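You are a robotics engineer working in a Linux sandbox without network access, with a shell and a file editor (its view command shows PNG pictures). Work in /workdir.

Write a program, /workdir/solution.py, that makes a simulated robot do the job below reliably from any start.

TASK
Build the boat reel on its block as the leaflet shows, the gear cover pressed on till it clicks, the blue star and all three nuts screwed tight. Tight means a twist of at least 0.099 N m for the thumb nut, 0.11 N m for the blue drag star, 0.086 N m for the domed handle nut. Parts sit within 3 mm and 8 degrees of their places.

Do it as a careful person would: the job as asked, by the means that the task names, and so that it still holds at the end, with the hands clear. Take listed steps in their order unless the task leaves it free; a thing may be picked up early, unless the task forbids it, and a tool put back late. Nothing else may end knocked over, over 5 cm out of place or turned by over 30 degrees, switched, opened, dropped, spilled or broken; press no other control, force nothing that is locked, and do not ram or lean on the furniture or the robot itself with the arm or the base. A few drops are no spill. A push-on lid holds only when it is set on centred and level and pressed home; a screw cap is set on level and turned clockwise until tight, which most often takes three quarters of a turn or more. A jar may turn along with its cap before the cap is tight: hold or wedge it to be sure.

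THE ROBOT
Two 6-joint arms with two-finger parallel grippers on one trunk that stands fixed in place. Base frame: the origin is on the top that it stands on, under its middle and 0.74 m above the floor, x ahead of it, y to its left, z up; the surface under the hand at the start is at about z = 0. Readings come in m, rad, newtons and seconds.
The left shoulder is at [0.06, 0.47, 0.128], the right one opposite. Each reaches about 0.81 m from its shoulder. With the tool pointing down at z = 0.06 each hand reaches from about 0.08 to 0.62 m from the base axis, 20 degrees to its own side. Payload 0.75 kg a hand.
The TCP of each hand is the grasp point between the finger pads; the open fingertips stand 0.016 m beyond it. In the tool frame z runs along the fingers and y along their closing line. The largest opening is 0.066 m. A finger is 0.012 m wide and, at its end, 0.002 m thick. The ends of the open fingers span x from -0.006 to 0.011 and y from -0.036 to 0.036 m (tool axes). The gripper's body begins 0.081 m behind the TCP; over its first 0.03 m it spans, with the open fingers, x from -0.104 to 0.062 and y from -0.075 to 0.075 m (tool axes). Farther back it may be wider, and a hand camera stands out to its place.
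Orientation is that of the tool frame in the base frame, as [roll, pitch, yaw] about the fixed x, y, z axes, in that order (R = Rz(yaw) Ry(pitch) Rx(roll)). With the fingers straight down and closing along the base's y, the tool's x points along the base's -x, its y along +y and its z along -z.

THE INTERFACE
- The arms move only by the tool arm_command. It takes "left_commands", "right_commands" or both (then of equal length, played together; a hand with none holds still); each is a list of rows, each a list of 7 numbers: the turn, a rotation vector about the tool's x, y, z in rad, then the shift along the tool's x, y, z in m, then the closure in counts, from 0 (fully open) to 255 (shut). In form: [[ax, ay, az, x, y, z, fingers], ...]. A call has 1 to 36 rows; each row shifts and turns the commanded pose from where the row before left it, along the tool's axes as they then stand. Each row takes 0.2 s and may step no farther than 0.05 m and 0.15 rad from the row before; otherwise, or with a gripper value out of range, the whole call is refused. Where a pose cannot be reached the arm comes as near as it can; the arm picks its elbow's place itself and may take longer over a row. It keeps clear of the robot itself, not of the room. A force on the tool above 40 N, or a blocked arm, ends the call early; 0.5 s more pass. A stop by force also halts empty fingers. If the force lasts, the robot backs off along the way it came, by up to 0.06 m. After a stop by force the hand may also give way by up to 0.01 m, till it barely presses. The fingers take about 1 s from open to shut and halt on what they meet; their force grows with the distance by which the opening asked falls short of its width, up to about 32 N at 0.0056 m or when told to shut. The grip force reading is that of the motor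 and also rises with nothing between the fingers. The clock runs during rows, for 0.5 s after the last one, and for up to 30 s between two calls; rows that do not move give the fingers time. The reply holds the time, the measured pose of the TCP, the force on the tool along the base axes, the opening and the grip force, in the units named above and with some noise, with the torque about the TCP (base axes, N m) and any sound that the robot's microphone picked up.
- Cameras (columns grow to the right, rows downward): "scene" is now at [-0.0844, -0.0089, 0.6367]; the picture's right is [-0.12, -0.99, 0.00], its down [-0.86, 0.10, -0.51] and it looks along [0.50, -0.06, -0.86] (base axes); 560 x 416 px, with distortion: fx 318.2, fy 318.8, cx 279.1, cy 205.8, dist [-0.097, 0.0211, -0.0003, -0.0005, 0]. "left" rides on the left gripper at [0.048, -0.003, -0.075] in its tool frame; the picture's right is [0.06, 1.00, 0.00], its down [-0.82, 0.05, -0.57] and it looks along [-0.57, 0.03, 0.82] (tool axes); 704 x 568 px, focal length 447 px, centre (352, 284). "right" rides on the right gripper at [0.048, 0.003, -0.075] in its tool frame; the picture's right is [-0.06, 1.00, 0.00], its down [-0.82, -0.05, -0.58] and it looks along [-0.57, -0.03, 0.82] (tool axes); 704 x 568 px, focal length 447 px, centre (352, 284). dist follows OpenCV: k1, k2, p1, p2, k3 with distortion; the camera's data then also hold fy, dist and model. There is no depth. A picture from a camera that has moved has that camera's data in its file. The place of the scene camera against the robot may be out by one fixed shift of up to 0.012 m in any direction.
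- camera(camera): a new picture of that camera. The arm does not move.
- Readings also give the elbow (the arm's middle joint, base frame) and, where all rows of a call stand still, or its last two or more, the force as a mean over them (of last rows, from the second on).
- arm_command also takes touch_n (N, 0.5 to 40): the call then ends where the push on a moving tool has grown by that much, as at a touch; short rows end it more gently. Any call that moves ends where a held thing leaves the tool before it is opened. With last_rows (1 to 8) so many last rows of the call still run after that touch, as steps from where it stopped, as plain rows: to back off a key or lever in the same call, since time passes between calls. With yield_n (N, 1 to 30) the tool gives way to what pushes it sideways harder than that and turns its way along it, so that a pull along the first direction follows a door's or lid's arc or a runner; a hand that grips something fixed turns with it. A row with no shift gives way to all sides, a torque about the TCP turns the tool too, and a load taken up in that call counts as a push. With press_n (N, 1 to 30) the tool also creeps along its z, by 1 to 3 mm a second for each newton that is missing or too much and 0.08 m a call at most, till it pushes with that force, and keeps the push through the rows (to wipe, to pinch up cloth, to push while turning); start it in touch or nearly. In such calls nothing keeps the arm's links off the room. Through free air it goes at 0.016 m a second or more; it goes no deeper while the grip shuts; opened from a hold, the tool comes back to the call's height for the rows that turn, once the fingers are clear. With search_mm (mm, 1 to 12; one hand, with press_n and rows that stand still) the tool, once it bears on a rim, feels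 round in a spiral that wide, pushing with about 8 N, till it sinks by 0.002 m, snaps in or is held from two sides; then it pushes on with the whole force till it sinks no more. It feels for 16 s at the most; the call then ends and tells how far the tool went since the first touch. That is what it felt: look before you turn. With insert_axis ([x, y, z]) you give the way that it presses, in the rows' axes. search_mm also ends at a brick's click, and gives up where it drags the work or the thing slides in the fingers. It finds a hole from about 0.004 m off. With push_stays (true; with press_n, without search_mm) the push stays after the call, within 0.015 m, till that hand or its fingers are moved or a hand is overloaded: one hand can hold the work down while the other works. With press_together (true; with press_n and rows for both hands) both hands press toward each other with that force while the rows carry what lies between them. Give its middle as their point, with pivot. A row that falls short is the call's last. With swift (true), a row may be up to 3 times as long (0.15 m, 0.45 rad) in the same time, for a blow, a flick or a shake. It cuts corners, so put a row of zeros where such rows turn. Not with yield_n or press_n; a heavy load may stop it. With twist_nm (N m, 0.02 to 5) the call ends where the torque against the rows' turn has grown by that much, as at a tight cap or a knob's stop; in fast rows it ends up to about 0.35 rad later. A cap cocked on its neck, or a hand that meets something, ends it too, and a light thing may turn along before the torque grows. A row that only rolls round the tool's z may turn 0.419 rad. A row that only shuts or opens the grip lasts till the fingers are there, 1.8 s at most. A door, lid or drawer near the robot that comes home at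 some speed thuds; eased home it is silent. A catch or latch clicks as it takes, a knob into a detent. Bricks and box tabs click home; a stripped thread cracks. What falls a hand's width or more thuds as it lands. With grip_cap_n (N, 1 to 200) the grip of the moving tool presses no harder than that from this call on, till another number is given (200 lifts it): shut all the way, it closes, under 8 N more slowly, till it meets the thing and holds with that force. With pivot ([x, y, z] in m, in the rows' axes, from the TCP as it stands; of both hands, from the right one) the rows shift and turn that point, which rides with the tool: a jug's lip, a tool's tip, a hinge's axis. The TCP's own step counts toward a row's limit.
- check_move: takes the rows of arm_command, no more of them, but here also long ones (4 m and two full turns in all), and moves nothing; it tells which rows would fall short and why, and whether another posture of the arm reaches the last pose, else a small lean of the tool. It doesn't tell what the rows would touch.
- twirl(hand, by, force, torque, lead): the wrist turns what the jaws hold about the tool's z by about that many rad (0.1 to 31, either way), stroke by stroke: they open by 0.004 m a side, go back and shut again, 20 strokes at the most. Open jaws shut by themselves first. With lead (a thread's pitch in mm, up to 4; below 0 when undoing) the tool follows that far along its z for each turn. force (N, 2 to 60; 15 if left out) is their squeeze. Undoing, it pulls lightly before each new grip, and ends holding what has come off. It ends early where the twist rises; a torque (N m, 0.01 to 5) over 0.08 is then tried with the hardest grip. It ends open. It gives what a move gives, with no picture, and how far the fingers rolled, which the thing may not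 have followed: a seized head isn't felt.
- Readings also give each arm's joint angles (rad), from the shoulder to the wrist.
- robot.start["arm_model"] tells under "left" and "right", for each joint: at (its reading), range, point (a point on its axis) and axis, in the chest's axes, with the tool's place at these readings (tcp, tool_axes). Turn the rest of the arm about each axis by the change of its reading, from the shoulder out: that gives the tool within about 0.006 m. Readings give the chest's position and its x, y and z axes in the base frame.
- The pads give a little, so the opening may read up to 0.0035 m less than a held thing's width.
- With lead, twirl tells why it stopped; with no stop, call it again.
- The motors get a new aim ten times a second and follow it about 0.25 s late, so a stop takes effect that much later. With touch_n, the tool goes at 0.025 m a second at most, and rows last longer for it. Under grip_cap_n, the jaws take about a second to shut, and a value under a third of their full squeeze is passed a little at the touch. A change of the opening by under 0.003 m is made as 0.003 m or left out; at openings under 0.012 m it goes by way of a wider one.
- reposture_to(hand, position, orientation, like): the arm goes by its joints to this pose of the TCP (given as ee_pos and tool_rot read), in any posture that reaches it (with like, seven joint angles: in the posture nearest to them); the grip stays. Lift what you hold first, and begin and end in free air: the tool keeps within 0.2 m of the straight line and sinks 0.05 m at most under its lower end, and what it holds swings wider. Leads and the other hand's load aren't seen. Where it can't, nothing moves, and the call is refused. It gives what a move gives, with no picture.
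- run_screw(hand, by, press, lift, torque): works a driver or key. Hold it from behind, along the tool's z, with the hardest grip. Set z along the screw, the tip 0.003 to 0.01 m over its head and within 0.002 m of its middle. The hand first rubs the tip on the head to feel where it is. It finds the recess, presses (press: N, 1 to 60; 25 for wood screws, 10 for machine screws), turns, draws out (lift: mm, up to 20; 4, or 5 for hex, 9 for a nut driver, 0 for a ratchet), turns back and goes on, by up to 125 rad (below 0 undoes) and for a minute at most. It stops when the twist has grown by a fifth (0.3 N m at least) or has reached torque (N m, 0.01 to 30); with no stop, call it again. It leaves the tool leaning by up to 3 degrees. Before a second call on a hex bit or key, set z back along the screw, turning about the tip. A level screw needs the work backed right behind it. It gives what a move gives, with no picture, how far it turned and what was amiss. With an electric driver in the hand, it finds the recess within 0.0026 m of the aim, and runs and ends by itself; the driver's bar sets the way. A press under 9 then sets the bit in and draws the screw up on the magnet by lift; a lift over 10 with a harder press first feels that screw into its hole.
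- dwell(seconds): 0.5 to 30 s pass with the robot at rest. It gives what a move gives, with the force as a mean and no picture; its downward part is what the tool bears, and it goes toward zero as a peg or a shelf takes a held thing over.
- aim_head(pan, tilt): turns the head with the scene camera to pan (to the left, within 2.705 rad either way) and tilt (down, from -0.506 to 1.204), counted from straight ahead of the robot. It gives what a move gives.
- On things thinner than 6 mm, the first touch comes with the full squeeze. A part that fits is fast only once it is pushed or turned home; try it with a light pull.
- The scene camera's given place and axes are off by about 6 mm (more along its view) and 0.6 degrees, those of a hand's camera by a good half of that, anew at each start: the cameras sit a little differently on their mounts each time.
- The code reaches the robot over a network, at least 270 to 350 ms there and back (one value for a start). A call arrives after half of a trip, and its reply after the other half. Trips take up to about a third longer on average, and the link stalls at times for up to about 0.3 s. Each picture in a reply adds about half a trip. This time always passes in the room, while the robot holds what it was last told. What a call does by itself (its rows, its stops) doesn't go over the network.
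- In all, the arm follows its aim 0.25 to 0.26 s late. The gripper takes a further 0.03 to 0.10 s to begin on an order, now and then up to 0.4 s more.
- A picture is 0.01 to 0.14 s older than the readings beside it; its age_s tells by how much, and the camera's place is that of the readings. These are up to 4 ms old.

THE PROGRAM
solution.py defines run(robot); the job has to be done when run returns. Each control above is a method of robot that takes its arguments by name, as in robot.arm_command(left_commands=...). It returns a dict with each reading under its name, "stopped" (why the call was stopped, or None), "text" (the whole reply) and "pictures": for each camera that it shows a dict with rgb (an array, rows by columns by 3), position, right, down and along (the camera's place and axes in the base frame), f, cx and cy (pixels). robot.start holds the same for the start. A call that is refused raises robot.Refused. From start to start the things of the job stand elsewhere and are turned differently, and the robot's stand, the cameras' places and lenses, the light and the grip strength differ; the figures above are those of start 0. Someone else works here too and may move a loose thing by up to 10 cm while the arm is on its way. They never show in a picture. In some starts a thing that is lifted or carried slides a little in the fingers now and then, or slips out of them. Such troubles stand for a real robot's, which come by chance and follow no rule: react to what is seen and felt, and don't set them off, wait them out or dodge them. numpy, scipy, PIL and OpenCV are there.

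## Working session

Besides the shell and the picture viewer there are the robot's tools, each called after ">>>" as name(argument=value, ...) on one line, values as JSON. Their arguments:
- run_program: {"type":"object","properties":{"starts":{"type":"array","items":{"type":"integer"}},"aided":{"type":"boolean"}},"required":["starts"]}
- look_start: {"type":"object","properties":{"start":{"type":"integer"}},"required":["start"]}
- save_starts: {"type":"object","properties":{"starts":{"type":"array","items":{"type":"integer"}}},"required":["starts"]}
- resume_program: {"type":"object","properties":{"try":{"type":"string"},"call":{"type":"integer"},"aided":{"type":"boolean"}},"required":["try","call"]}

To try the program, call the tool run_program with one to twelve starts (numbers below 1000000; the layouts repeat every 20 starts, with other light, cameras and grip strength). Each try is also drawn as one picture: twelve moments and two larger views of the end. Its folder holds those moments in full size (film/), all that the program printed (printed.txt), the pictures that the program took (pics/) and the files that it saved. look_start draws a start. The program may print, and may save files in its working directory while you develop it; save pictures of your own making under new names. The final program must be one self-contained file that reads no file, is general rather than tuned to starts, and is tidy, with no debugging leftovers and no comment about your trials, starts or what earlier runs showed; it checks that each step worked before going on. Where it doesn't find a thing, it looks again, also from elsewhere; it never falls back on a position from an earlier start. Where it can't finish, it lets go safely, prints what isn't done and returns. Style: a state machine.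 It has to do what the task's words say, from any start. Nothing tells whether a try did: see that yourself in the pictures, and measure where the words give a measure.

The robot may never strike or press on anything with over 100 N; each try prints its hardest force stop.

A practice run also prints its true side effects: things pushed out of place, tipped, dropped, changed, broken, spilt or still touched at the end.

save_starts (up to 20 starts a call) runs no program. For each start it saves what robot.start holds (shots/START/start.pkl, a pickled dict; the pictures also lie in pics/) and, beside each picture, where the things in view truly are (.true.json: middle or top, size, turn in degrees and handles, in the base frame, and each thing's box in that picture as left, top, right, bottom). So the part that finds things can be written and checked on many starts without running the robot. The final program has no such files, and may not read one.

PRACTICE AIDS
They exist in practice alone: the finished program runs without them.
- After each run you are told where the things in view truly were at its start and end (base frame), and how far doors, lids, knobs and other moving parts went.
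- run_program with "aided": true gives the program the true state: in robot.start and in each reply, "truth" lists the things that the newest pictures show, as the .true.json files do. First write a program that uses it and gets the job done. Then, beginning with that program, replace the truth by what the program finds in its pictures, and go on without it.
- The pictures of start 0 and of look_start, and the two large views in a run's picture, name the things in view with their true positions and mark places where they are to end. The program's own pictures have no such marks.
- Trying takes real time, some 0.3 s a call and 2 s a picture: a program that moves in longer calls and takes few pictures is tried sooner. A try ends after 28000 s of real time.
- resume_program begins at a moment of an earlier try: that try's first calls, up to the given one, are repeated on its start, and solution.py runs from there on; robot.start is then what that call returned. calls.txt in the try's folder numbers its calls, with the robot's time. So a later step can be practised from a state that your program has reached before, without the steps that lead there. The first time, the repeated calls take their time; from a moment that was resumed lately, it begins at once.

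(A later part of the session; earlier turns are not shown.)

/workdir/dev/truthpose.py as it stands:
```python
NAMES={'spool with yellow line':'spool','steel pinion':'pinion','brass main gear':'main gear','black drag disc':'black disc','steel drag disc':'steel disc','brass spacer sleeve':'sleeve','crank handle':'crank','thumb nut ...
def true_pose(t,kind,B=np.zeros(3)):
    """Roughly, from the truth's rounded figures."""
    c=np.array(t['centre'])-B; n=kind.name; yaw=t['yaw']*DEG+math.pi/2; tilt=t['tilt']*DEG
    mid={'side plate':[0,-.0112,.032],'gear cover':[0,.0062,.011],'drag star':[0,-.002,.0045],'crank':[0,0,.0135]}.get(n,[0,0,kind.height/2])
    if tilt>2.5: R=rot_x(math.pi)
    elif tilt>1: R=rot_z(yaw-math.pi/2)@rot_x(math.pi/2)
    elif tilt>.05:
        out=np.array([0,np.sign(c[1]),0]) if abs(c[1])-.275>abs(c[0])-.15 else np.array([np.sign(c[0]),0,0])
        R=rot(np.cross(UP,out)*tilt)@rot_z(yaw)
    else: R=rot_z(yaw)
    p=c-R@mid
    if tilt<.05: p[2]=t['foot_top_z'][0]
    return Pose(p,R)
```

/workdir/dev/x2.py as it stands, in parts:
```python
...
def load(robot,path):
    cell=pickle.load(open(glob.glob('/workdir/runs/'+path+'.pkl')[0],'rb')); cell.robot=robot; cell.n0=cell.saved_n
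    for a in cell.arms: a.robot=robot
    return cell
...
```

```bash
cd /workdir; cat src/60_cell.py
```

```text
# ---------------------------------------------------------------- the work place

FAR, NEAR = 0.27, 0.175


class Trouble(Exception):
    """A step did not work."""


class Part(Placed):
    """One of the reel's parts. It has a seat once it is mounted."""

    def __init__(self, belief, kind, pose, sigma):
        super().__init__(belief, kind.shape, pose, sigma)
        self.kind, self.seat, self.doubts = kind, None, 0

    def loosen(self, *sigmas, **more):
        self.belief.loosen(self.place, spread(*sigmas, **more))


class Cell:
    """The robot and what it knows of its surroundings, in the board's axes."""

    def __init__(self, robot):
        self.robot, self.belief, self.kinds = robot, Belief(), make_kinds()
        self.arms = [Arm(robot, side, self.belief) for side in ("left", "right")]
        self.parts, self.missing, self.working = [], [self.kinds[seat.kind] for seat in SEATS], None
        self.board = Placed(self.belief, board_shape(), Pose(), np.zeros(6))
        self.frame = Placed(self.belief, frame_shape(), Pose(SPINDLE), spread(0.3, 0, 0, 0.2))
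        self.leaflet = Placed(self.belief, leaflet_shape(), Pose([0.183, 0, 0]), np.array([10 * MM, 45 * MM, 0, 0, 0, 3 * DEG]))
        self.base, self.ground = Pose(), None

    def find_board(self):
        """Spread the arms, look down with the head and set up the board's axes."""
        for arm in self.arms:
            arm.renew_aim()
            arm.go(self.parking(arm), pace=0.04)
        for pan, tilt, ahead in ((0, 1.1, 0.28), (0.15, 1.0, 0.36), (-0.15, 1.2, 0.22)):
            self.robot.aim_head(pan=pan, tilt=tilt)
            view, belief = View(self.robot.camera(camera="scene")["pictures"]["scene"]), Belief()
            board = Placed(belief, self.board.shape, Pose([ahead, 0, 0]), spread(60, 0, 0, 6))
            head = Placed(belief, None, view.pose, spread(7, 0.5))
            if belief.lock_on(view, head, [board])[0][0] > 0.7:
                break
        else:
            raise Trouble("the board is not to be seen")
        self.base = board.pose.inv()
        for arm in self.arms:
            arm.base.value = self.base
        head = Placed(self.belief, None, self.base * head.pose, spread(3, 0.5))
        self.belief.absorb(view, head, [self.board, self.frame])
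        self.belief.lock_on(view, head, [self.leaflet])
        self.belief.loosen(self.leaflet.place, spread(1.5, 0, 0, 0.4))
        self.map_ground()

    def map_ground(self):
        self.ground = Terrain.bare([arm.base.value * Pose(SHOULDER * [1, arm.mirror, 0]) for arm in self.arms], self.leaflet.pose)

    def calibrate(self, arm):
        """Learn where the camera sits on the hand and what the joints' readings are off by. Gives the views."""
        out, backdrop = -arm.mirror, View(self.robot.start["pictures"][arm.side])
        backdrop.rgb = np.maximum(backdrop.rgb, arm.picture().rgb)
        for x, y, yaw in ((0.0, 0.12, 1.2), (0.02, 0.1, 1.8), (-0.04, 0.16, 0.8)):
            self.travel(arm, Pose([x, out * y, 0.24], level(arm.mirror * yaw)))
            view, before = arm.picture(), self.belief.snapshot()
            backdrop.rgb = np.maximum(backdrop.rgb, view.rgb)
            if self.belief.lock_on(backdrop, arm.camera, [arm.fingers])[0][0] > 0.88:
                arm.mask_fingers(view)
                if self.belief.lock_on(view, arm.camera, [self.board, self.frame])[1][0] > 0.65:
                    break
            self.belief.restore(before)
        else:
            raise Trouble(f"the {arm.side} hand's camera does not show what it should")
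        views = []
        for x, y, z, yaw in ((-0.03, 0.07, 0.19, 1.2), (-0.04, 0.04, 0.17, 2.4), (-0.04, 0.03, 0.16, 0.0),
                             (0.04, 0.12, 0.12, 2.0), (-0.05, 0.15, 0.11, 1.4)):
            arm.go(Pose([x, out * y, z], level(arm.mirror * yaw)))
            views.append(self.look(arm))
            if len(views) == 1:
                arm.learn_friction()
        self.map_ground()
        return views

    @staticmethod
    def parking(arm):
        return arm.base.value * Pose([0.32, -0.47 * arm.mirror, 0.24], DOWN)

    @property
    def clicked(self):
        return any(arm.clicked for arm in self.arms)

    def bodies(self):
        return [self.board, self.frame, self.leaflet, *self.parts]

    def terrain(self, without=None, more=()):
        standing = [part for part in self.parts if part is not without and part.carrier not in self.arms]
        return Terrain(self.ground, [self.frame, *standing, *more])

    def place_of(self, seat):
        """The pose of a part that sits on this seat."""
        host = next((part for part in self.parts if part.kind.name == seat.host and part.seat), None)
        if seat.host != "frame" and not host:
            return self.place_of(next(other for other in SEATS if other.kind == seat.host)) * Pose(seat.point)
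        return (host or self.frame).pose * Pose(seat.point)

    def seat_for(self, part):
        return [seat for seat in SEATS if seat.kind == part.kind.name][-1]

    def sits_on(self, part, seat, height):
        """Whether the part is on the seat's pin, turned the right way and no farther up than height."""
        offsets = [self.place_of(seat).inv() * pose for pose in part.kind.likenesses(part.pose)]
        return any(np.linalg.norm(offset.p[:2]) < SEATED and -SEATED < offset.p[2] < height and offset.tilt < 7 * DEG
                   and (part.kind.torque or part.kind.twins == ROUND or abs(offset.yaw) < 5 * DEG) for offset in offsets)

    def hard_to_get_later(self, part):
        """Whether the growing reel will be in the way of taking the part, so that it is better moved now."""
        if np.linalg.norm((part.pose.p - SPINDLE)[:2]) > 0.15:
            return False
        seat = self.seat_for(part)
        built = [Body(self.kinds[other.kind].shape, self.place_of(other)) for other in SEATS[:SEATS.index(seat)]]
        later = Plan(self.arms, self.terrain(part, built), part.kind, seat, self.place_of(seat))
        later.grasp(part.pose)
        if later.cost < 8:
            return False
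        now = Plan(self.arms, self.terrain(part), part.kind, seat, self.place_of(seat), straight=False)
        now.grasp(part.pose)
        return now.cost < later.cost - 1

    def add(self, sighting):
        tipped = sighting.tipped
        self.parts.append(Part(self.belief, sighting.kind, sighting.pose, spread(1.2, 3 if tipped else 0.5, 1.5 if tipped else 0.4, 2)))
        self.missing.remove(sighting.kind)

    def lose(self, part):
        self.parts.remove(part)
        self.missing.append(part.kind)

    def jolt(self):
        """The frame's block stands loose, and may have shifted under a touch."""
        self.belief.loosen(self.frame.place, spread(0.4, 0, 0, 0.3))

    def find_frame(self, view, arm):
        """See whether the picture shows the frame pushed out of its place."""
        before, reel = self.belief.snapshot(), [self.frame] + [part for part in self.parts if part.seat]
        for shift, turn in ((4, 2.5), (12, 8)):
            self.belief.loosen(self.frame.place, spread(shift, 0, 0, turn))
            shares, lengths = np.transpose(self.belief.lock_on(view, arm.camera, reel, self.parts))
            if shares @ lengths > 0.66 * lengths.sum() + 5:
                return
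            self.belief.restore(before)

    def look(self, arm):
        """Take a picture with the hand's camera and fit what is known to it. Parts that are not there are left out."""
        view, bodies, before = arm.picture(), self.bodies(), self.belief.snapshot()
        view.support = dict(zip(bodies, self.belief.absorb(view, arm.camera, bodies)))
        if view.support[self.frame][1] > 50 and view.support[self.frame][0] < 0.5:
            self.belief.restore(before)
            self.find_frame(view, arm)
            before = self.belief.snapshot()
            view.support = dict(zip(bodies, self.belief.absorb(view, arm.camera, bodies)))
        view.absent = [body for body in bodies[2:] if view.support[body][1] > 8 and view.support[body][0] < 0.45]
        for part in self.parts:
            if view.support[part][1] > 16 and part.carrier is None and np.linalg.norm(part.pose.p - view.pose.p) < FAR:
                part.doubts = part.doubts + 1 if part in view.absent else 0
        if view.absent:
            self.belief.restore(before)
            self.belief.absorb(view, arm.camera, [body for body in bodies if body not in view.absent], view.absent)
        return view

    def peek(self, point, distance, terrain, shun=()):
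        """A view of the point by the arm that gets the better one, or None."""
        options = [(*vantage(arm, terrain, point, distance, shun), arm) for arm in self.arms]
        cost, pose, arm = min(options, key=lambda option: option[0] + 0.7 * (option[2] is not self.working))
        if cost == np.inf:
            return None
        self.travel(arm, pose)
        if arm.closure:
            arm.grip(OPEN, 0)
        return self.look(arm)

    def travel(self, arm, goal):
        """Bring the tool to goal over all that stands in the way, with the other arm parked."""
        if self.working not in (arm, None):
            self.travel(self.working, self.parking(self.working))
        self.working = arm
        loads = [part.place.value(part.shape.skin[::23]) for part in self.parts if part.carrier is arm]
        arm.drive(route(arm, self.terrain(), goal, np.vstack([HAND_POINTS, finger_points(arm.gap, arm.gap), *loads])))
        if arm.stopped:
            raise Trouble("the arm was stopped on its way")
```

```bash
cd /workdir; grep -n -v "^    look" runs/034_start57/log.txt | cut -c1-250 | sed -n '1,400p' | awk 'NR<=20 || /black disc|steel|SEARCH|RECOVER|missing|Not done/' | head -120
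```

```text
1:SET_UP spool t=0 call 0 cpu 1 real 0
4:    FIND_FRAME 0.47/208 [ 4.6 -0.3  0.   0.   0.   0.3]
13:SEARCH spool t=108 call 43 cpu 9 real 125
15:  note t=123 look 11: expect side plate@[  0. 179.  53.] t0 w0.85 e37.6 | 
16:  note t=123 look 11: expect main gear@[ 90. 170.  19.] t0 w0.75 e4.7 | 
17:  note t=123 look 11: expect black disc@[85. 85. 23.] t0 w0.80 e13.4 | 
18:  note t=123 look 11: expect steel disc@[85. -0. 23.] t0 w0.95 e14.5 | 
21:  note t=142 look 13: expect drag star@[-100. -197.   25.] t0 w0.90 e36.3 | 
24:  note t=156 look 15: expect crank@[  81. -150.   33.] t0 w0.72 e24.1 | 
26:  note t=160 look 16: follow pinion@[12.  6. 20.] t0 w0.62 e2.5 | pinion@[17.  9. 20.] t90 w0.38 e-0.8 | 
28:  note t=169 look 17: follow sleeve@[ 133. -230.   22.] t0 w0.83 e13.1 | sleeve@[ 133. -229.   20.] t90 w0.48 e0.7 | 
30:  note t=177 look 18: follow domed nut@[  41. -219.   20.] t0 w0.70 e5.7 | domed nut@[  42. -217.   21.] t90 w0.51 e1.1 | 
32:  note t=185 look 19: follow gear cover@[  31. -315.   11.] t0 w0.86 e40.0 | thumb nut@[  33. -304.    8.] t180 w0.42 e-1.2 | 
34:  note t=194 look 20: follow thumb nut@[ 151. -140.   21.] t89 w0.30 e-2.9 | 
36:  note t=201 look 21: follow thumb nut@[ 127. -164.   21.] t90 w0.17 e-7.5 | thumb nut@[ 126. -158.   21.] t90 w0.16 e-9.3 | 
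38:  note t=207 look 22: follow [ -84. -190.   21.]
40:  note t=216 look 23: follow thumb nut@[-138.   59.   21.] t0 w0.74 e7.6 | thumb nut@[-137.   59.   21.] t89 w0.42 e-0.6 | 
43:  note t=241 look 25: follow thumb nut@[-132.  231.   21.] t0 w0.79 e9.6 | thumb nut@[-132.  233.   21.] t180 w0.45 e-0.1 | 
45:  note t=247 look 26: follow spool@[-71. 315.  20.] t1 w0.89 e33.1 | spool@[-71. 313.  24.] t91 w0.28 e-8.1 | 
46:  missing []
99:RECOVER side plate left t=383 call 142 cpu 70 real 543 | stopped in row 2 (left hand): it sank and bears again, or is held from two sides; the commanded pose is now the measured one
289:CHOOSE black disc t=1172 call 486 cpu 118 real 1771
290:PICK black disc right t=1172 call 486 cpu 118 real 1771 cost 1.8 from [85. 85. 21.] tilt 0
298:CARRY black disc right t=1199 call 500 cpu 119 real 1801
302:FIT black disc right t=1211 call 504 cpu 120 real 1819
306:FIT: the move with the black disc was cut short
307:RECOVER black disc right t=1223 call 511 cpu 121 real 1837 | stopped in row 5 (right hand): the held thing left the tool; the commanded pose is now the measured one
309:SEARCH black disc t=1246 call 519 cpu 121 real 1858
312:  note t=1259 look 127: expect black disc@[83. 86. 23.] t6 w0.17 e-11.7 | 
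315:  note t=1272 look 129: expect black disc@[83. 86. 24.] t6 w0.15 e-12.6 | 
386:  note t=1978 look 191: expect black disc@[84. 86. 24.] t6 w0.16 e-12.4 | 
389:  note t=1989 look 193: expect black disc@[83. 86. 22.] t1 w0.15 e-12.8 | 
391:  note t=1995 look 194: follow black disc@[-26.  41. 104.] t16 w0.34 e-2.6 | 
393:  note t=2000 look 195: follow black disc@[-46.  44.  71.] t0 w0.22 e-8.9 | 
401:  note t=2025 look 199: follow black disc@[-17.  52.  31.] t11 w0.12 e-8.1 | 
403:  note t=2031 look 200: follow black disc@[-32.  17. 110.] t23 w0.11 e-17.9 | 
405:  note t=2038 look 201: follow black disc@[-47.  30. 107.] t20 w0.15 e-8.0 | 
407:  note t=2050 look 202: follow black disc@[-29. -56.  84.] t30 w0.09 e-10.2 | 
411:  note t=2061 look 204: follow black disc@[-42.  30. 109.] t0 w0.10 e-19.2 | 
413:  note t=2083 look 205: follow black disc@[-96.  47.  30.] t0 w0.20 e-10.1 | 
415:  note t=2099 look 206: follow black disc@[-52. -17. 108.] t1 w0.19 e-9.8 | 
417:  note t=2107 look 207: follow black disc@[-12.  50.  34.] t15 w0.21 e-5.6 | 
427:  note t=2137 look 212: follow black disc@[-96.  48.  30.] t0 w0.20 e-9.7 | 
429:  note t=2144 look 213: follow black disc@[-15. -11.  92.] t11 w0.25 e-4.6 | 
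439:  note t=2169 look 218: follow black disc@[-10.  50.  31.] t13 w0.19 e-5.2 | 
441:  note t=2173 look 219: follow black disc@[-15.  17.  65.] t23 w0.16 e-6.7 | 
445:  note t=2188 look 221: follow black disc@[-21. -72.  33.] t11 w0.25 e-4.4 | 
453:  note t=2209 look 225: follow black disc@[-83.   1.  93.] t0 w0.10 e-8.2 | 
455:  note t=2214 look 226: follow black disc@[-82.  34. 110.] t34 w0.19 e-12.6 | 
457:  note t=2221 look 227: follow black disc@[-98.  36.  42.] t40 w0.23 e-7.5 | black disc@[-95.  34.  30.] t0 w0.12 e-8.2 | 
469:  note t=2257 look 233: follow black disc@[-96.  32.  37.] t25 w0.26 e-4.7 | 
477:  note t=2280 look 237: follow black disc@[-21. -44.  89.] t15 w0.20 e-6.1 | 
479:  note t=2286 look 238: follow black disc@[-37.  42.  40.] t0 w0.14 e-5.8 | 
492:  note t=2313 look 244: follow black disc@[-19.  49.  30.] t0 w0.27 e-6.7 | black disc@[-19.  51.  36.] t39 w0.21 e-7.5 | 
496:  note t=2322 look 246: follow black disc@[-96.  55.  30.] t0 w0.24 e-8.9 | 
498:  note t=2328 look 247: follow black disc@[-59. -36. 103.] t0 w0.17 e-12.4 | 
500:  note t=2334 look 248: follow black disc@[-23. -63.  30.] t0 w0.26 e-3.9 | 
502:  note t=2341 look 249: follow black disc@[-47.  26. 106.] t27 w0.18 e-6.7 | 
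504:  note t=2347 look 250: follow black disc@[-97.  56.  30.] t0 w0.19 e-10.6 | 
511:  missing ['black disc']
514:CHOOSE black disc t=2363 call 825 cpu 260 real 2861
515:SEARCH black disc t=2363 call 825 cpu 260 real 2861
518:  note t=2376 look 255: expect black disc@[83. 86. 24.] t6 w0.15 e-13.0 | 
524:  note t=2400 look 259: expect black disc@[83. 85. 24.] t5 w0.15 e-12.6 | 
601:  note t=2982 look 321: expect black disc@[84. 85. 23.] t2 w0.13 e-13.5 | 
605:  note t=2991 look 323: expect black disc@[84. 85. 23.] t8 w0.15 e-12.9 | 
607:  note t=2997 look 324: follow black disc@[-22.  35.  36.] t21 w0.37 e-2.7 | 
611:  note t=3012 look 326: follow black disc@[-19.  46.  30.] t0 w0.19 e-8.9 | 
615:  note t=3026 look 328: follow black disc@[-100.    6.   41.] t39 w0.23 e-9.7 | 
617:  note t=3032 look 329: follow black disc@[-78.  47.  30.] t0 w0.13 e-9.3 | 
619:  note t=3048 look 330: follow black disc@[-16. -39.  92.] t0 w0.15 e-14.4 | 
621:  note t=3053 look 331: follow black disc@[-21. -70.  33.] t24 w0.27 e-3.7 | 
626:  note t=3064 look 333: follow black disc@[ 118. -168.   32.] t0 w0.05 e-17.2 | 
628:  note t=3073 look 334: follow black disc@[  83. -184.   46.] t0 w0.21 e-10.2 | 
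636:  note t=3096 look 338: follow black disc@[  77. -188.   43.] t16 w0.21 e-8.9 | 
640:  note t=3108 look 340: follow black disc@[-17. -32.  86.] t37 w0.27 e-9.1 | black disc@[-15. -34.  91.] t0 w0.19 e-13.3 | 
642:  note t=3118 look 341: follow black disc@[-101.   -9.   37.] t37 w0.20 e-5.3 | black disc@[-102.   -8.   40.] t0 w0.14 e-6.6 | 
644:  note t=3124 look 342: follow black disc@[-101.    8.   39.] t41 w0.20 e-10.5 | 
646:  note t=3130 look 343: follow black disc@[-78.  49.  40.] t34 w0.17 e-10.9 | 
648:  note t=3143 look 344: follow black disc@[-33. -60.  86.] t27 w0.11 e-10.9 | 
652:  note t=3153 look 346: follow black disc@[-95.  42.  30.] t12 w0.13 e-6.0 | 
654:  note t=3175 look 347: follow black disc@[-23.  58.  30.] t0 w0.13 e-13.1 | 
656:  note t=3183 look 348: follow black disc@[-59. -27. 148.] t0 w0.15 e-11.4 | 
658:  note t=3199 look 349: follow black disc@[-81. -39.  90.] t19 w0.21 e-7.2 | 
670:  note t=3226 look 355: follow black disc@[-84. -49.  92.] t0 w0.06 e-14.8 | 
672:  note t=3234 look 356: follow black disc@[-79.  27. 109.] t0 w0.14 e-16.2 | 
674:  note t=3240 look 357: follow black disc@[-16.  50.  30.] t0 w0.20 e-5.2 | 
678:  note t=3249 look 359: follow black disc@[-31.  18. 113.] t11 w0.24 e-4.7 | 
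680:  note t=3255 look 360: follow black disc@[-23. -37.  30.] t0 w0.17 e-4.7 | 
684:  note t=3265 look 362: follow black disc@[  87. -111.   46.] t45 w0.22 e-7.6 | 
688:  note t=3274 look 364: follow black disc@[  84. -184.   46.] t0 w0.20 e-11.7 | 
690:  note t=3279 look 365: follow black disc@[  33. -299.   26.] t11 w0.21 e-4.9 | 
692:  note t=3286 look 366: follow black disc@[  38. -305.   23.] t0 w0.22 e-9.7 | black disc@[  35. -310.   31.] t40 w0.07 e-17.7 | 
695:  note t=3292 look 367: follow black disc@[ -86. -189.   36.] t27 w0.17 e-9.7 | 
705:  note t=3321 look 372: follow black disc@[-101.    6.   42.] t41 w0.21 e-5.7 | 
707:  note t=3326 look 373: follow black disc@[-99.  -7.  43.] t20 w0.08 e-14.1 | 
723:  note t=3374 look 381: follow black disc@[-97.  17.  65.] t35 w0.05 e-5.3 | 
728:  missing ['black disc']
730:CHOOSE black disc t=3384 call 1115 cpu 407 real 3921
731:CHOOSE: the black disc is not to be found
732:RECOVER black disc t=3384 call 1115 cpu 407 real 3921
733:SEARCH black disc t=3384 call 1115 cpu 407 real 3921
736:  note t=3397 look 385: expect black disc@[84. 85. 24.] t6 w0.14 e-13.2 | 
739:  note t=3411 look 387: expect black disc@[84. 86. 24.] t4 w0.15 e-13.0 | 
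810:  note t=3961 look 449: expect black disc@[83. 85. 24.] t6 w0.15 e-12.6 | 
813:  note t=3975 look 451: expect black disc@[83. 85. 24.] t5 w0.14 e-13.1 | 
816:  note t=3988 look 453: follow black disc@[ 134. -161.   31.] t0 w0.11 e-11.8 | 
818:  note t=3994 look 454: follow black disc@[  76. -186.   44.] t45 w0.12 e-11.4 | 
824:  note t=4009 look 457: follow black disc@[  82. -185.   43.] t16 w0.19 e-11.1 | 
828:  note t=4020 look 459: follow black disc@[  84. -184.   45.] t14 w0.26 e-8.7 | 
830:  note t=4024 look 460: follow black disc@[  83. -184.   46.] t0 w0.21 e-10.6 | 
832:  note t=4029 look 461: follow black disc@[  33. -329.   23.] t0 w0.30 e-5.2 | 
834:  note t=4033 look 462: follow black disc@[  30. -299.   27.] t12 w0.25 e-7.4 | 
836:  note t=4037 look 463: follow black disc@[  31. -300.   26.] t12 w0.15 e-7.8 | 
838:  note t=4041 look 464: follow black disc@[  26. -300.   26.] t18 w0.29 e-5.9 | 
840:  note t=4048 look 465: follow black disc@[  71. -109.   46.] t0 w0.13 e-15.3 | 
844:  note t=4058 look 467: follow black disc@[-17. -63.  30.] t0 w0.22 e-4.8 | 
846:  note t=4064 look 468: follow black disc@[-50. -34. 104.] t3 w0.24 e-7.0 | 
850:  note t=4081 look 470: follow black disc@[-97.  35.  30.] t0 w0.26 e-3.8 | 
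852:  note t=4087 look 471: follow black disc@[-99.  18.  62.] t33 w0.05 e-15.5 | 
```

```bash
cd /workdir; sed -n '289,318p' runs/034_start57/log.txt | cut -c1-330; sed -n '505,522p' runs/034_start57/calls.txt | cut -c1-250; cat tools/L.py; cat dev/x3.py | head -150
```

```text
CHOOSE black disc t=1172 call 486 cpu 118 real 1771
PICK black disc right t=1172 call 486 cpu 118 real 1771 cost 1.8 from [85. 85. 21.] tilt 0
    look 118 reach r: arm [0.3 0.8 0.2] free black_disc [-0.1 -0.1  0.1 -0.1 -0.   0. ] sup 0.92/45 frame 0.12/15 ABSENT ['leaflet 0.07/9']
    look 119 reach r: arm [-0.2  0.2 -0.3] free black_disc [-0.  -0.   0.  -0.1  0.  -0. ] sup 0.93/47 frame 0.01/3 
    look 120 pick r: arm [0.1 0.1 0.1] free black_disc [-0.  -0.  -0.  -0.1 -0.   0. ] sup 0.91/50 frame 0.00/0 
  close : t=1196 gap 28.1 Mz 0.00 Fz -1 part [84.9 85.2 21.1] tilt 0.4 yaw -105.0 tip [84.5 83.7 23.9] lean 10 roll 2.74 
    look 121 pick r: arm [-0.2  0.  -0. ] held black_disc [-0.1  0.2  0.3  0.2 -1.3  0. ] sup 0.92/36 frame 0.00/0 
    look 122 pick r: arm [-0. -0.  0.] held black_disc [-0.2 -0.   0.4  0.1 -1.3  0. ] sup 0.97/35 frame 0.00/1 
  pick : t=1199 gap 28.1 Mz 0.00 Fz -3 part [85.8 85.3 43.1] tilt 3.0 yaw -105.0 tip [85.4 84.  46.6] lean 10 roll 2.74 
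CARRY black disc right t=1199 call 500 cpu 119 real 1801
    look 123 carry r: arm [-0.2 -0.3  0.2] held black_disc [-0.2 -0.1  0.1  0.1 -1.3  0.1] sup 0.93/34 frame 0.75/90 
    look 124 carry r: arm [ 0.1  0.1 -0.1] held black_disc [-0.   0.   0.1  0.1 -0.5  0. ] sup 0.95/34 frame 0.72/84 
  carry 49.0: t=1211 gap 28.1 Mz -0.03 Fz -0 part [-0.4  0.3 48.4] tilt 0.6 yaw 0.1 tip [ 1.   0.2 52. ] lean 11 roll -0.69 
FIT black disc right t=1211 call 504 cpu 120 real 1819
    look 125 centre r: arm [-0.1 -0.   0.1] held black_disc [-0.  -0.   0.1  0.1 -0.3  0. ] sup 0.95/34 frame 0.71/85 
  centre 49.0: t=1219 gap 28.1 Mz -0.02 Fz 1 part [ 0.1  0.1 48.5] tilt 0.9 yaw 0.0 tip [ 1.4  0.  52.2] lean 11 roll -0.69 
  ease_down 42.0: t=1222 gap 3.8 Mz -0.03 Fz -2 part [ 1.8 -0.5 43.3] tilt 0.8 yaw -0.0 tip [ 3.2 -0.7 47. ] lean 11 roll -0.69 stopped in row 5 (right hand): the held thing left the tool; the comma
FIT: the move with the black disc was cut short
RECOVER black disc right t=1223 call 511 cpu 121 real 1837 | stopped in row 5 (right hand): the held thing left the tool; the commanded pose is now the measured one
  put_back : t=1243 gap 44.5 Mz 0.01 Fz -6 part [  58.9 -104.7   25.8] tilt 4.8 yaw 149.6 tip [  57.9 -104.2   55.9] lean 10 roll 2.75 
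SEARCH black disc t=1246 call 519 cpu 121 real 1858
    look 126 peek r: arm [0.  0.5 0.4]  frame 0.28/48 ABSENT ['leaflet 0.01/11']
    look 127 peek r: arm [-0.1 -0.2 -0.5]  frame 0.00/0 
  note t=1259 look 127: expect black disc@[83. 86. 23.] t6 w0.17 e-11.7 | 
    look 128 peek r: arm [-0.   0.3  0.2]  frame 0.01/5 ABSENT ['leaflet 0.02/17']
    look 129 peek r: arm [ 0.  -0.2 -0.3]  frame 0.00/0 
  note t=1272 look 129: expect black disc@[83. 86. 24.] t6 w0.15 e-12.6 | 
    look 130 peek r: arm [-0.   0.1  0.1]  frame 0.00/0 ABSENT ['leaflet 0.24/58']
    look 131 peek r: arm [-0.2 -0.  -0. ]  frame 0.72/161 ABSENT ['main gear 0.40/8']
    look 132 peek l: arm [-0.4  0.6  0.4]  frame 0.63/21 
505 1213.7 s arm_command
506 1215.4 s arm_command
507 1217.0 s arm_command
508 1218.7 s arm_command
509 1219.0 s camera
510 1222.0 s arm_command
511 1223.0 s reposture_to
512 1224.5 s arm_command
513 1226.2 s arm_command
514 1227.3 s reposture_to
515 1235.3 s arm_command
516 1238.9 s arm_command
517 1240.8 s arm_command
518 1243.4 s arm_command
519 1246.3 s arm_command
520 1250.2 s arm_command
521 1251.7 s arm_command
522 1252.0 s camera
import sys,glob; from PIL import Image
run=sys.argv[1]; d=sorted(glob.glob(f'/workdir/runs/{run}*'))[-1]; ns=[int(a) for a in sys.argv[2:]]
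ims=[Image.open(f'{d}/L{n:03d}.jpg').crop((102,60,602,500)) for n in ns]; c=min(len(ims),3); W=Image.new('RGB',(500*c,440*((len(ims)+c-1)//c)))
for k,i in enumerate(ims): W.paste(i,(k%c*500,k//c*440))
W.save('/workdir/pics/m.png')
exec(open('/workdir/dev/truthpose.py').read())
import time
def true_things(cell):
    T=cell.robot.camera(camera='scene').get('truth')
    if T is None: return []
    T=T['things'] if isinstance(T,dict) else T
    if not hasattr(cell,'B'):
        D=[t for t in T if t['name']=='steel drag disc']
        if not D: return []
        cell.B=np.array(D[0]['centre'])*[1,1,0]-[.085,0,0]
    return [dict(t,centre=np.array(t['centre'])-cell.B) for t in T]
NSHOT=[0]; JOB=[None]
def now(cell): return max(a.reply['t'] for a in cell.arms)
def kn(p): return p.kind.name if hasattr(p,'kind') else 'leaflet'
_look=Cell.look
def look(cell,arm):
    h=JOB[0].hand if JOB[0] else None; focus=h.part if h and h.part in cell.parts else None; before=arm.pose; pb=focus.place.value if focus else None
    v=_look(cell,arm); bs=cell.bodies(); NSHOT[0]+=1; v.n=NSHOT[0]; tag=sys._getframe(2 if sys._getframe(1).f_code.co_name=='look' else 1).f_code.co_name
    im=draw(v,[Edges(v,b,bs,3) for b in ([cell.frame,focus] if focus else bs)],scale=1); label(im,f'{NSHOT[0]} {tag}'); Image.fromarray(im).save(f'L{NSHOT[0]:03d}.jpg',quality=85)
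    print(f'    look {NSHOT[0]} {tag} {arm.side[0]}: arm',(arm.pose.minus(before)[:3]*1e3).round(1),('%s %s %s sup %.2f/%d'%('held' if focus.carrier is arm else 'free',kn(focus).replace(' ','_'),(focus.place.value.minus(pb)*([1e3]*3+[1/DEG]*3)).round(1),*v.support[focus]) if focus in v.support else ''),'frame %.2f/%d'%v.support[cell.frame],'ABSENT '+str(['%s %.2f/%d'%(kn(p),*v.support[p]) for p in v.absent]) if v.absent else '')
    return v
Cell.look=look
def show(s): return '%s@%s t%.0f w%.2f e%.1f'%(s.kind.name,(s.middle*1e3).round(),s.pose.tilt/DEG,s.worth,s.evidence)
_note=Search.note
def snote(self,found,views):
    top=sorted(found,key=lambda s:-s.evidence); top=top[:1]+[s for s in top if s.differs(top[0])][:1]
    print('  note t=%.0f look %d:'%(now(self.cell),NSHOT[0]),sys._getframe(1).f_code.co_name,*[show(s)+' |' for s in top],(self.examined[-1][0]*1e3).round() if not top and self.examined else ''); _note(self,found,views)
Search.note=snote
def compare(cell):
    for t in true_things(cell):
        if t['name'] in NAMES:
            P=[p for p in cell.parts if p.kind.name==NAMES[t['name']]]
            if not P: print('  CMP MISSING',t['name'],t['centre']*1e3,t['tilt']); continue
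            p=min(P,key=lambda p:np.linalg.norm(p.pose(p.kind.middle)-t['centre'])); d=(p.pose(p.kind.middle)-t['centre'])*1e3
            if np.linalg.norm(d)>3.5 or (abs(p.pose.tilt-t['tilt'])>.1 and not p.kind.two_ended): print('  CMP OFF',t['name'],t['centre']*1e3,d.round(1),round(p.pose.tilt/DEG),round(t['tilt']/DEG))
_ti=Arm.take_in
def take_in(a,reply,*v):
    if v: a.last={k:x for k,x in reply.items() if k!='pictures'}
    _ti(a,reply,*v)
Arm.take_in=take_in
_ff=Cell.find_frame
def find_frame(c,view,arm):
    b=c.frame.pose; _ff(c,view,arm); print('    FIND_FRAME %.2f/%d'%view.support[c.frame],(c.frame.pose.minus(b)*([1e3]*3+[1/DEG]*3)).round(1))
Cell.find_frame=find_frame
def hnote(h,tag):
    arm=h.arm; r=getattr(arm,'last',arm.reply); s=arm.side; rel=h.offset
    print(f'  {tag}: t={r["t"]:.0f} gap %.1f'%(arm.gap*1e3),'Mz %.2f'%r[s+'_moment'][2],'Fz %.0f'%r[s+'_ft_force'][2],'part %s tilt %.1f yaw %.1f'%((rel.p*1e3).round(1),rel.tilt/DEG,rel.yaw/DEG),'tip',(h.place.inv()(arm.pose(TIP*UP))*1e3).round(1),'lean %.0f roll %.2f'%(math.acos(-arm.pose.R[2,2])/DEG,arm.roll),(arm.stopped or '')[:70],*[l for l in r['text'].split('\n') if 'heard' in l or 'out of reach' in l])
def noted(name):
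    f=getattr(Handling,name)
    def g(h,*a,**k):
        try: return f(h,*a,**k)
        finally: hnote(h,name+' '+' '.join('%.1f'%(x*1e3 if abs(x)<1 else x) for x in a if isinstance(x,(int,float))))
    setattr(Handling,name,g)
for _n in ('close','pick','carry','centre','lower','ease_down','press','_stroke','refind','leave_seated','set_down','put_back'): noted(_n)
def stated(name):
    f=getattr(Job,name)
    def g(j):
        JOB[0]=j; h=j.hand
        if name in('search','choose') and j.cell and getattr(j.robot,'n',0):
            j.saved_n=j.robot.n+getattr(j,'n0',0); j.saved_state=name; j.saved_shot=NSHOT[0]; j.plan=None; g0=j.cell.ground; j.cell.ground=None; vs=j.views
            pickle.dump(j,open(f'ck{j.saved_n}.pkl','wb')); j.cell.ground=g0
        print(f'{name.upper()} {h.kind.name+" "+h.arm.side if h and name!="choose" else j.todo[0].kind if j.todo else ""} t={now(j.cell) if j.cell else 0:.0f} call {getattr(j.robot,"n",0)+getattr(j,"n0",0)} cpu {time.process_time():.0f} real {time.time()-T0:.0f}'+(f' cost {j.plan.cost:.1f} from {(h.part.pose.p*1e3).round()} tilt {h.part.pose.tilt/DEG:.0f}' if name=='pick' else '')+(' | '+str(h.arm.stopped) if name=='recover' and h else ''))
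        r=f(j)
        if name=='search': print('  missing',[k.name for k in j.cell.missing]); compare(j.cell)
        return r
    setattr(Job,name,g)
for _n in State:
    if _n is not State.END: stated(_n.name.lower())
T0=time.time()
def resume(robot,path):
    j=pickle.load(open(glob.glob('/workdir/runs/'+path+'.pkl')[0],'rb')); j.robot=j.cell.robot=robot; j.n0=j.saved_n; NSHOT[0]=j.saved_shot; j.cell.map_ground()
    for a in j.cell.arms: a.robot=robot; a.stopped=None
    j.hints=[h if len(h)==3 else (h[0],j.cell.board,h[1]) for h in j.hints]
    K=make_kinds()
    for k in j.cell.kinds.values(): k.__dict__.update({a:b for a,b in K[k.name].__dict__.items()})
    for p in j.cell.parts: p.shape=p.kind.shape
    j.todo=list(SEATS[len(SEATS)-len(j.todo):]); j.set_up=lambda:State[j.saved_state.upper()]
    Job.__getstate__=lambda s:{k:v for k,v in s.__dict__.items() if k!='set_up'}
    j.run()
```

```bash
cd /workdir; python tools/L.py 034_start57 125 131 132 194 195 200; cat > /tmp/a.py <<'E'
import pickle
R=pickle.load(open('/workdir/runs/034_start57/rec.pkl','rb'))
print(type(R),len(R))
for i in range(508,519):
    r=R[i]; print(i,str(r)[:100] if not isinstance(r,(tuple,list)) else [ (x if not isinstance(x,dict) or 'text' not in x else x['text'][:700]) if not isinstance(x,dict) or 'text' in x else {k:(v if 'commands' not in k else len(v)) for k,v in x.items()} for x in r])
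E
python /tmp/a.py | cut -c1-900
```

```text
<class 'tuple'> 3Traceback (most recent call last):
  File "/tmp/a.py", line 5, in <module>
    r=R[i]; print(i,str(r)[:100] if not isinstance(r,(tuple,list)) else [ (x if not isinstance(x,dict) or 'text' not in x else x['text'][:700]) if not isinstance(x,dict) or 'text' in x else {k:(v if 'commands' not in k else len(v)) for k,v in x.items()} for x in r])
      ~^^^
IndexError: tuple index out of range
```

View /workdir/pics/m.png

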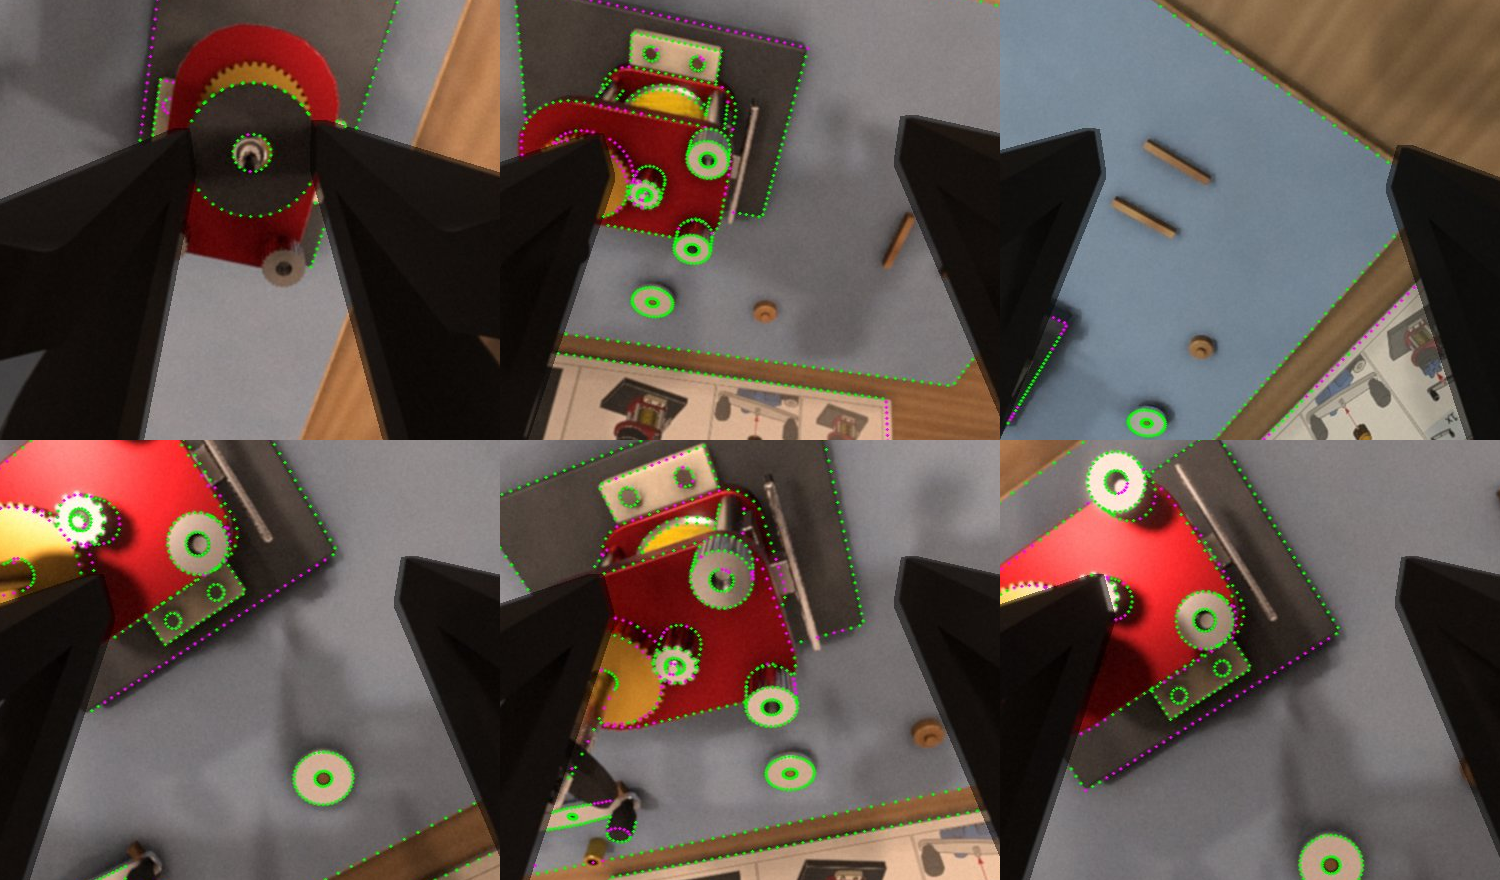

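```bash
cd /workdir; cat > /tmp/a.py <<'E'
import pickle
R=pickle.load(open('/workdir/runs/034_start57/rec.pkl','rb'))
for x in R: print(type(x), len(x) if hasattr(x,'__len__') else x)
L=[x for x in R if isinstance(x,list)][0]
for i in range(508,519):
    r=L[i]
    print(i+1,[ (x if not isinstance(x,dict) else x['text'][:600].replace('\n',' / ') if 'text' in x else {k:(v if 'commands' not in k else len(v)) for k,v in x.items()}) for x in r])
E
python /tmp/a.py | cut -c1-900; cat tools/rec.py | head -20; ls runs/034_start57/film
```

```text
<class 'str'> 5
<class 'dict'> 0
<class 'dict'> 25
import sys,glob; sys.path.insert(0,'/workdir/dev'); import harness,numpy as np
d=sorted(glob.glob(f'/workdir/runs/{sys.argv[1]}*'))[-1]; L=list(harness.records(d+'/rec.pkl'))
for n in eval('list(range(len(L)))['+sys.argv[2]+']'):
    name,kw,r=L[n]; s='left' if 'left_commands' in kw or kw.get('hand')=='left' or kw.get('camera')=='left' else 'right'
    rows=kw.get(s+'_commands',[]); print(n,name,s,len(rows),{k:v for k,v in kw.items() if 'commands' not in k and k not in('hand','camera','like','position','orientation')},r.get('t'),r.get(s+'_ee_pos'),r.get(s+'_finger_gap'),r.get(s+'_ft_force'),r.get('stopped') or '',*[l for l in r.get('text','').split('\n') if 'sound' in l])
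00_0s.png
01_105s.png
02_249s.png
03_614s.png
04_1060s.png
05_1626s.png
06_2227s.png
07_2931s.png
08_3566s.png
09_4327s.png
10_5061s.png
11_5247s.pngTraceback (most recent call last):
  File "/tmp/a.py", line 4, in <module>
    L=[x for x in R if isinstance(x,list)][0]
      ~~~~~~~~~~~~~~~~~~~~~~~~~~~~~~~~~~~~^^^
IndexError: list index out of range
```

View /workdir/runs/034_start57/film.png

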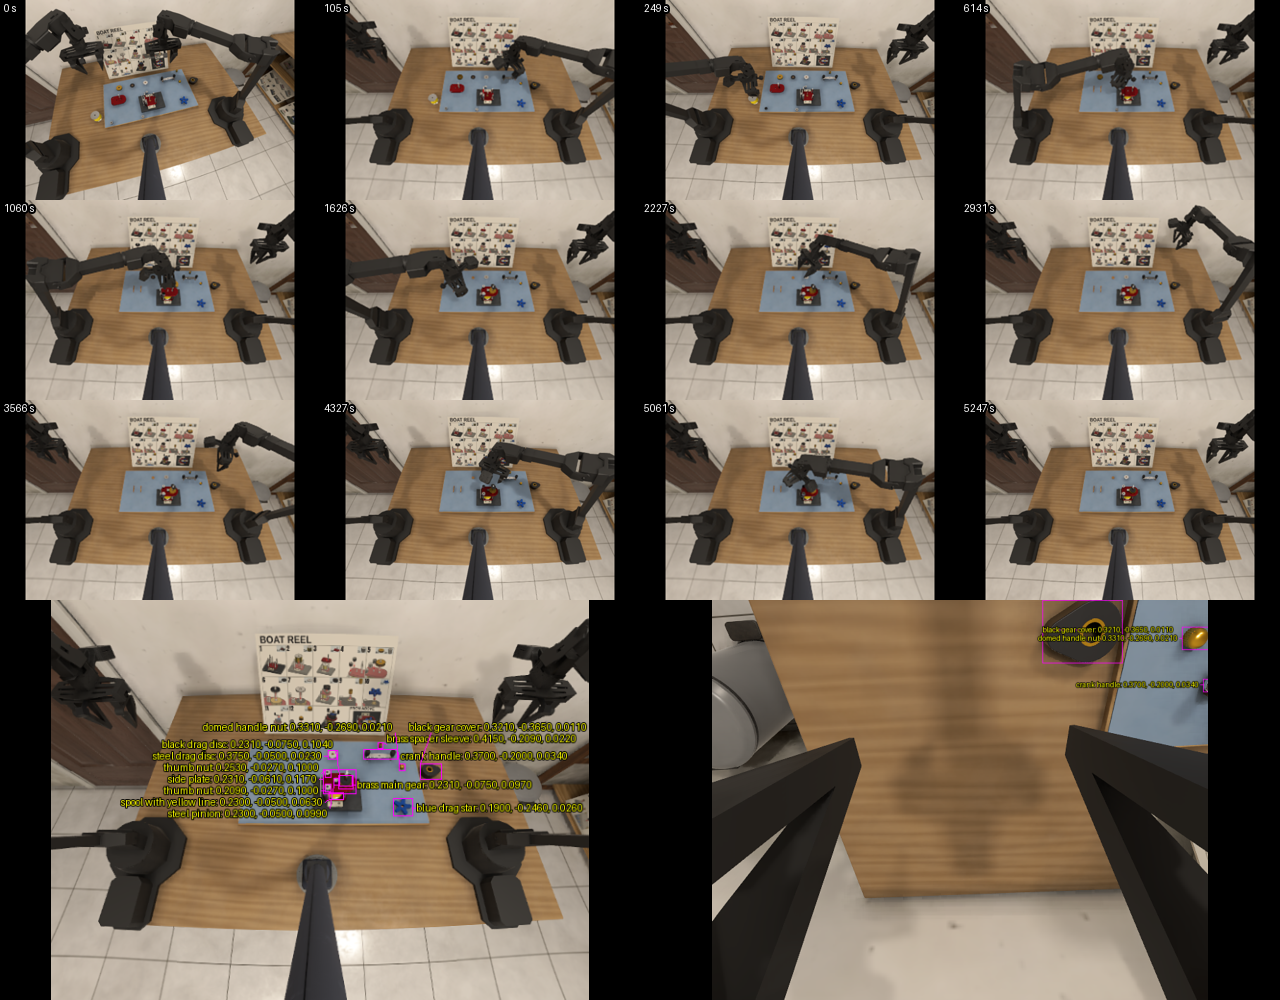

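```bash
cd /workdir; grep -n -v "^    look" runs/034_start57/log.txt | grep -v "note t=" | cut -c1-260 | sed -n '/CHOOSE black disc t=1172/,$p'; python tools/rec.py 034_start57 505:520 | cut -c1-330
```

```text
289:CHOOSE black disc t=1172 call 486 cpu 118 real 1771
290:PICK black disc right t=1172 call 486 cpu 118 real 1771 cost 1.8 from [85. 85. 21.] tilt 0
294:  close : t=1196 gap 28.1 Mz 0.00 Fz -1 part [84.9 85.2 21.1] tilt 0.4 yaw -105.0 tip [84.5 83.7 23.9] lean 10 roll 2.74 
297:  pick : t=1199 gap 28.1 Mz 0.00 Fz -3 part [85.8 85.3 43.1] tilt 3.0 yaw -105.0 tip [85.4 84.  46.6] lean 10 roll 2.74 
298:CARRY black disc right t=1199 call 500 cpu 119 real 1801
301:  carry 49.0: t=1211 gap 28.1 Mz -0.03 Fz -0 part [-0.4  0.3 48.4] tilt 0.6 yaw 0.1 tip [ 1.   0.2 52. ] lean 11 roll -0.69 
302:FIT black disc right t=1211 call 504 cpu 120 real 1819
304:  centre 49.0: t=1219 gap 28.1 Mz -0.02 Fz 1 part [ 0.1  0.1 48.5] tilt 0.9 yaw 0.0 tip [ 1.4  0.  52.2] lean 11 roll -0.69 
305:  ease_down 42.0: t=1222 gap 3.8 Mz -0.03 Fz -2 part [ 1.8 -0.5 43.3] tilt 0.8 yaw -0.0 tip [ 3.2 -0.7 47. ] lean 11 roll -0.69 stopped in row 5 (right hand): the held thing left the tool; the comma
306:FIT: the move with the black disc was cut short
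307:RECOVER black disc right t=1223 call 511 cpu 121 real 1837 | stopped in row 5 (right hand): the held thing left the tool; the commanded pose is now the measured one
308:  put_back : t=1243 gap 44.5 Mz 0.01 Fz -6 part [  58.9 -104.7   25.8] tilt 4.8 yaw 149.6 tip [  57.9 -104.2   55.9] lean 10 roll 2.75 
309:SEARCH black disc t=1246 call 519 cpu 121 real 1858
363:    FIND_FRAME 0.41/68 [0. 0. 0. 0. 0. 0.]
377:    FIND_FRAME 0.49/58 [ 0.  14.1  0.   0.  -0.  -0.2]
379:    FIND_FRAME 0.47/143 [  0.5 -14.8   0.   -0.   -0.    0.1]
486:    FIND_FRAME 0.46/104 [0. 0. 0. 0. 0. 0.]
511:  missing ['black disc']
512:  CMP MISSING black drag disc [-59. -25. 136.] 31
513:  CMP OFF brass spacer sleeve [ 125. -159.   22.] [  7.8 -68.8  -0.9] 1 0
514:CHOOSE black disc t=2363 call 825 cpu 260 real 2861
515:SEARCH black disc t=2363 call 825 cpu 260 real 2861
545:    FIND_FRAME 0.36/97 [0. 0. 0. 0. 0. 0.]
566:    FIND_FRAME 0.47/70 [0. 0. 0. 0. 0. 0.]
589:    FIND_FRAME 0.46/61 [0. 0. 0. 0. 0. 0.]
598:    FIND_FRAME 0.44/60 [0. 0. 0. 0. 0. 0.]
603:    FIND_FRAME 0.43/59 [0. 0. 0. 0. 0. 0.]
624:    FIND_FRAME 0.50/74 [0. 0. 0. 0. 0. 0.]
693:    FIND_FRAME 0.49/52 [0. 0. 0. 0. 0. 0.]
728:  missing ['black disc']
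729:  CMP MISSING black drag disc [-59. -25. 136.] 31
730:CHOOSE black disc t=3384 call 1115 cpu 407 real 3921
731:CHOOSE: the black disc is not to be found
732:RECOVER black disc t=3384 call 1115 cpu 407 real 3921
733:SEARCH black disc t=3384 call 1115 cpu 407 real 3921
769:    FIND_FRAME 0.43/68 [0. 0. 0. 0. 0. 0.]
797:    FIND_FRAME 0.41/62 [0. 0. 0. 0. 0. 0.]
865:    FIND_FRAME 0.46/63 [0. 0. 0. 0. 0. 0.]
934:  missing ['black disc']
935:  CMP MISSING black drag disc [-59. -25. 136.] 31
936:CHOOSE black disc t=4325 call 1396 cpu 537 real 4860
937:CHOOSE: the black disc is not to be found
938:RECOVER black disc t=4325 call 1396 cpu 537 real 4860
939:SEARCH black disc t=4325 call 1396 cpu 537 real 4860
957:    FIND_FRAME 0.48/66 [0. 0. 0. 0. 0. 0.]
960:    FIND_FRAME 0.50/100 [0. 0. 0. 0. 0. 0.]
1007:    FIND_FRAME 0.44/57 [0. 0. 0. 0. 0. 0.]
1097:  missing []
1098:CHOOSE black disc t=5234 call 1642 cpu 643 real 5677
1099:CHOOSE: there is no way to take the black disc
1100:RECOVER black disc t=5234 call 1642 cpu 643 real 5677
1101:SEARCH black disc t=5234 call 1642 cpu 643 real 5677
1102:  missing []
1103:CHOOSE black disc t=5234 call 1643 cpu 644 real 5679
1104:CHOOSE: there is no way to take the black disc
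1105:RECOVER black disc t=5234 call 1643 cpu 644 real 5680
1106:SEARCH black disc t=5234 call 1643 cpu 644 real 5680
1107:  missing []
1108:CHOOSE black disc t=5234 call 1644 cpu 644 real 5682
1109:CHOOSE: there is no way to take the black disc
1110:FINISH black disc t=5234 call 1644 cpu 645 real 5682
1111:Not done: black disc, steel disc, gear cover, sleeve, drag star, crank, domed nut
505 arm_command right 4 {} 1213.7 [0.2267, -0.0769, 0.1688] 0.0281 [2.9, 6.5, -1.3] 
506 arm_command right 4 {} 1215.4 [0.227, -0.0761, 0.1697] 0.0281 [0.2, -0.5, -3.8] 
507 arm_command right 4 {} 1217.0 [0.2265, -0.0769, 0.17] 0.0281 [-2.4, -6.2, -1.9] 
508 arm_command right 4 {} 1218.7 [0.2269, -0.0766, 0.1688] 0.0281 [-0.7, -3.4, 0.8] 
509 camera right 0 {} None None None None 
510 arm_command right 5 {} 1222.0 [0.2272, -0.0743, 0.1637] 0.0038 [-1.2, -2.9, -1.9] stopped in row 5 (right hand): the held thing left the tool; the commanded pose is now the measured one
511 reposture_to right 0 {} 1223.0 [0.2272, -0.0743, 0.1637] 0.0038 [-1.2, -0.9, -4.5] 
512 arm_command right 3 {} 1224.5 [0.2272, -0.0742, 0.1638] 0.0038 [-1.6, -0.7, -2.7] 
513 arm_command right 7 {} 1226.2 [0.2275, -0.0747, 0.177] 0.0 [-1.1, -1.8, -2.0] stopped in row 3 (right hand): the held thing left the tool; the commanded pose is now the measured one
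514 reposture_to right 0 {} 1227.3 [0.2278, -0.075, 0.1771] 0.0 [-0.7, -3.9, -3.5] 
515 arm_command right 35 {} 1235.3 [0.3767, 0.0268, 0.0841] 0.0 [-11.0, -16.3, -1.8] 
516 arm_command right 13 {} 1238.9 [0.3748, 0.0277, 0.0487] 0.0 [-2.9, -5.3, 2.1] 
517 arm_command right 2 {} 1240.8 [0.3752, 0.0282, 0.0481] 0.0445 [-1.7, -2.7, 2.4] 
518 arm_command right 9 {} 1243.4 [0.3751, 0.0282, 0.0744] 0.0445 [1.3, 0.7, -5.6] 
519 arm_command right 10 {} 1246.3 [0.3748, 0.0274, 0.1064] 0.0445 [-2.4, -3.4, -0.9] 
```

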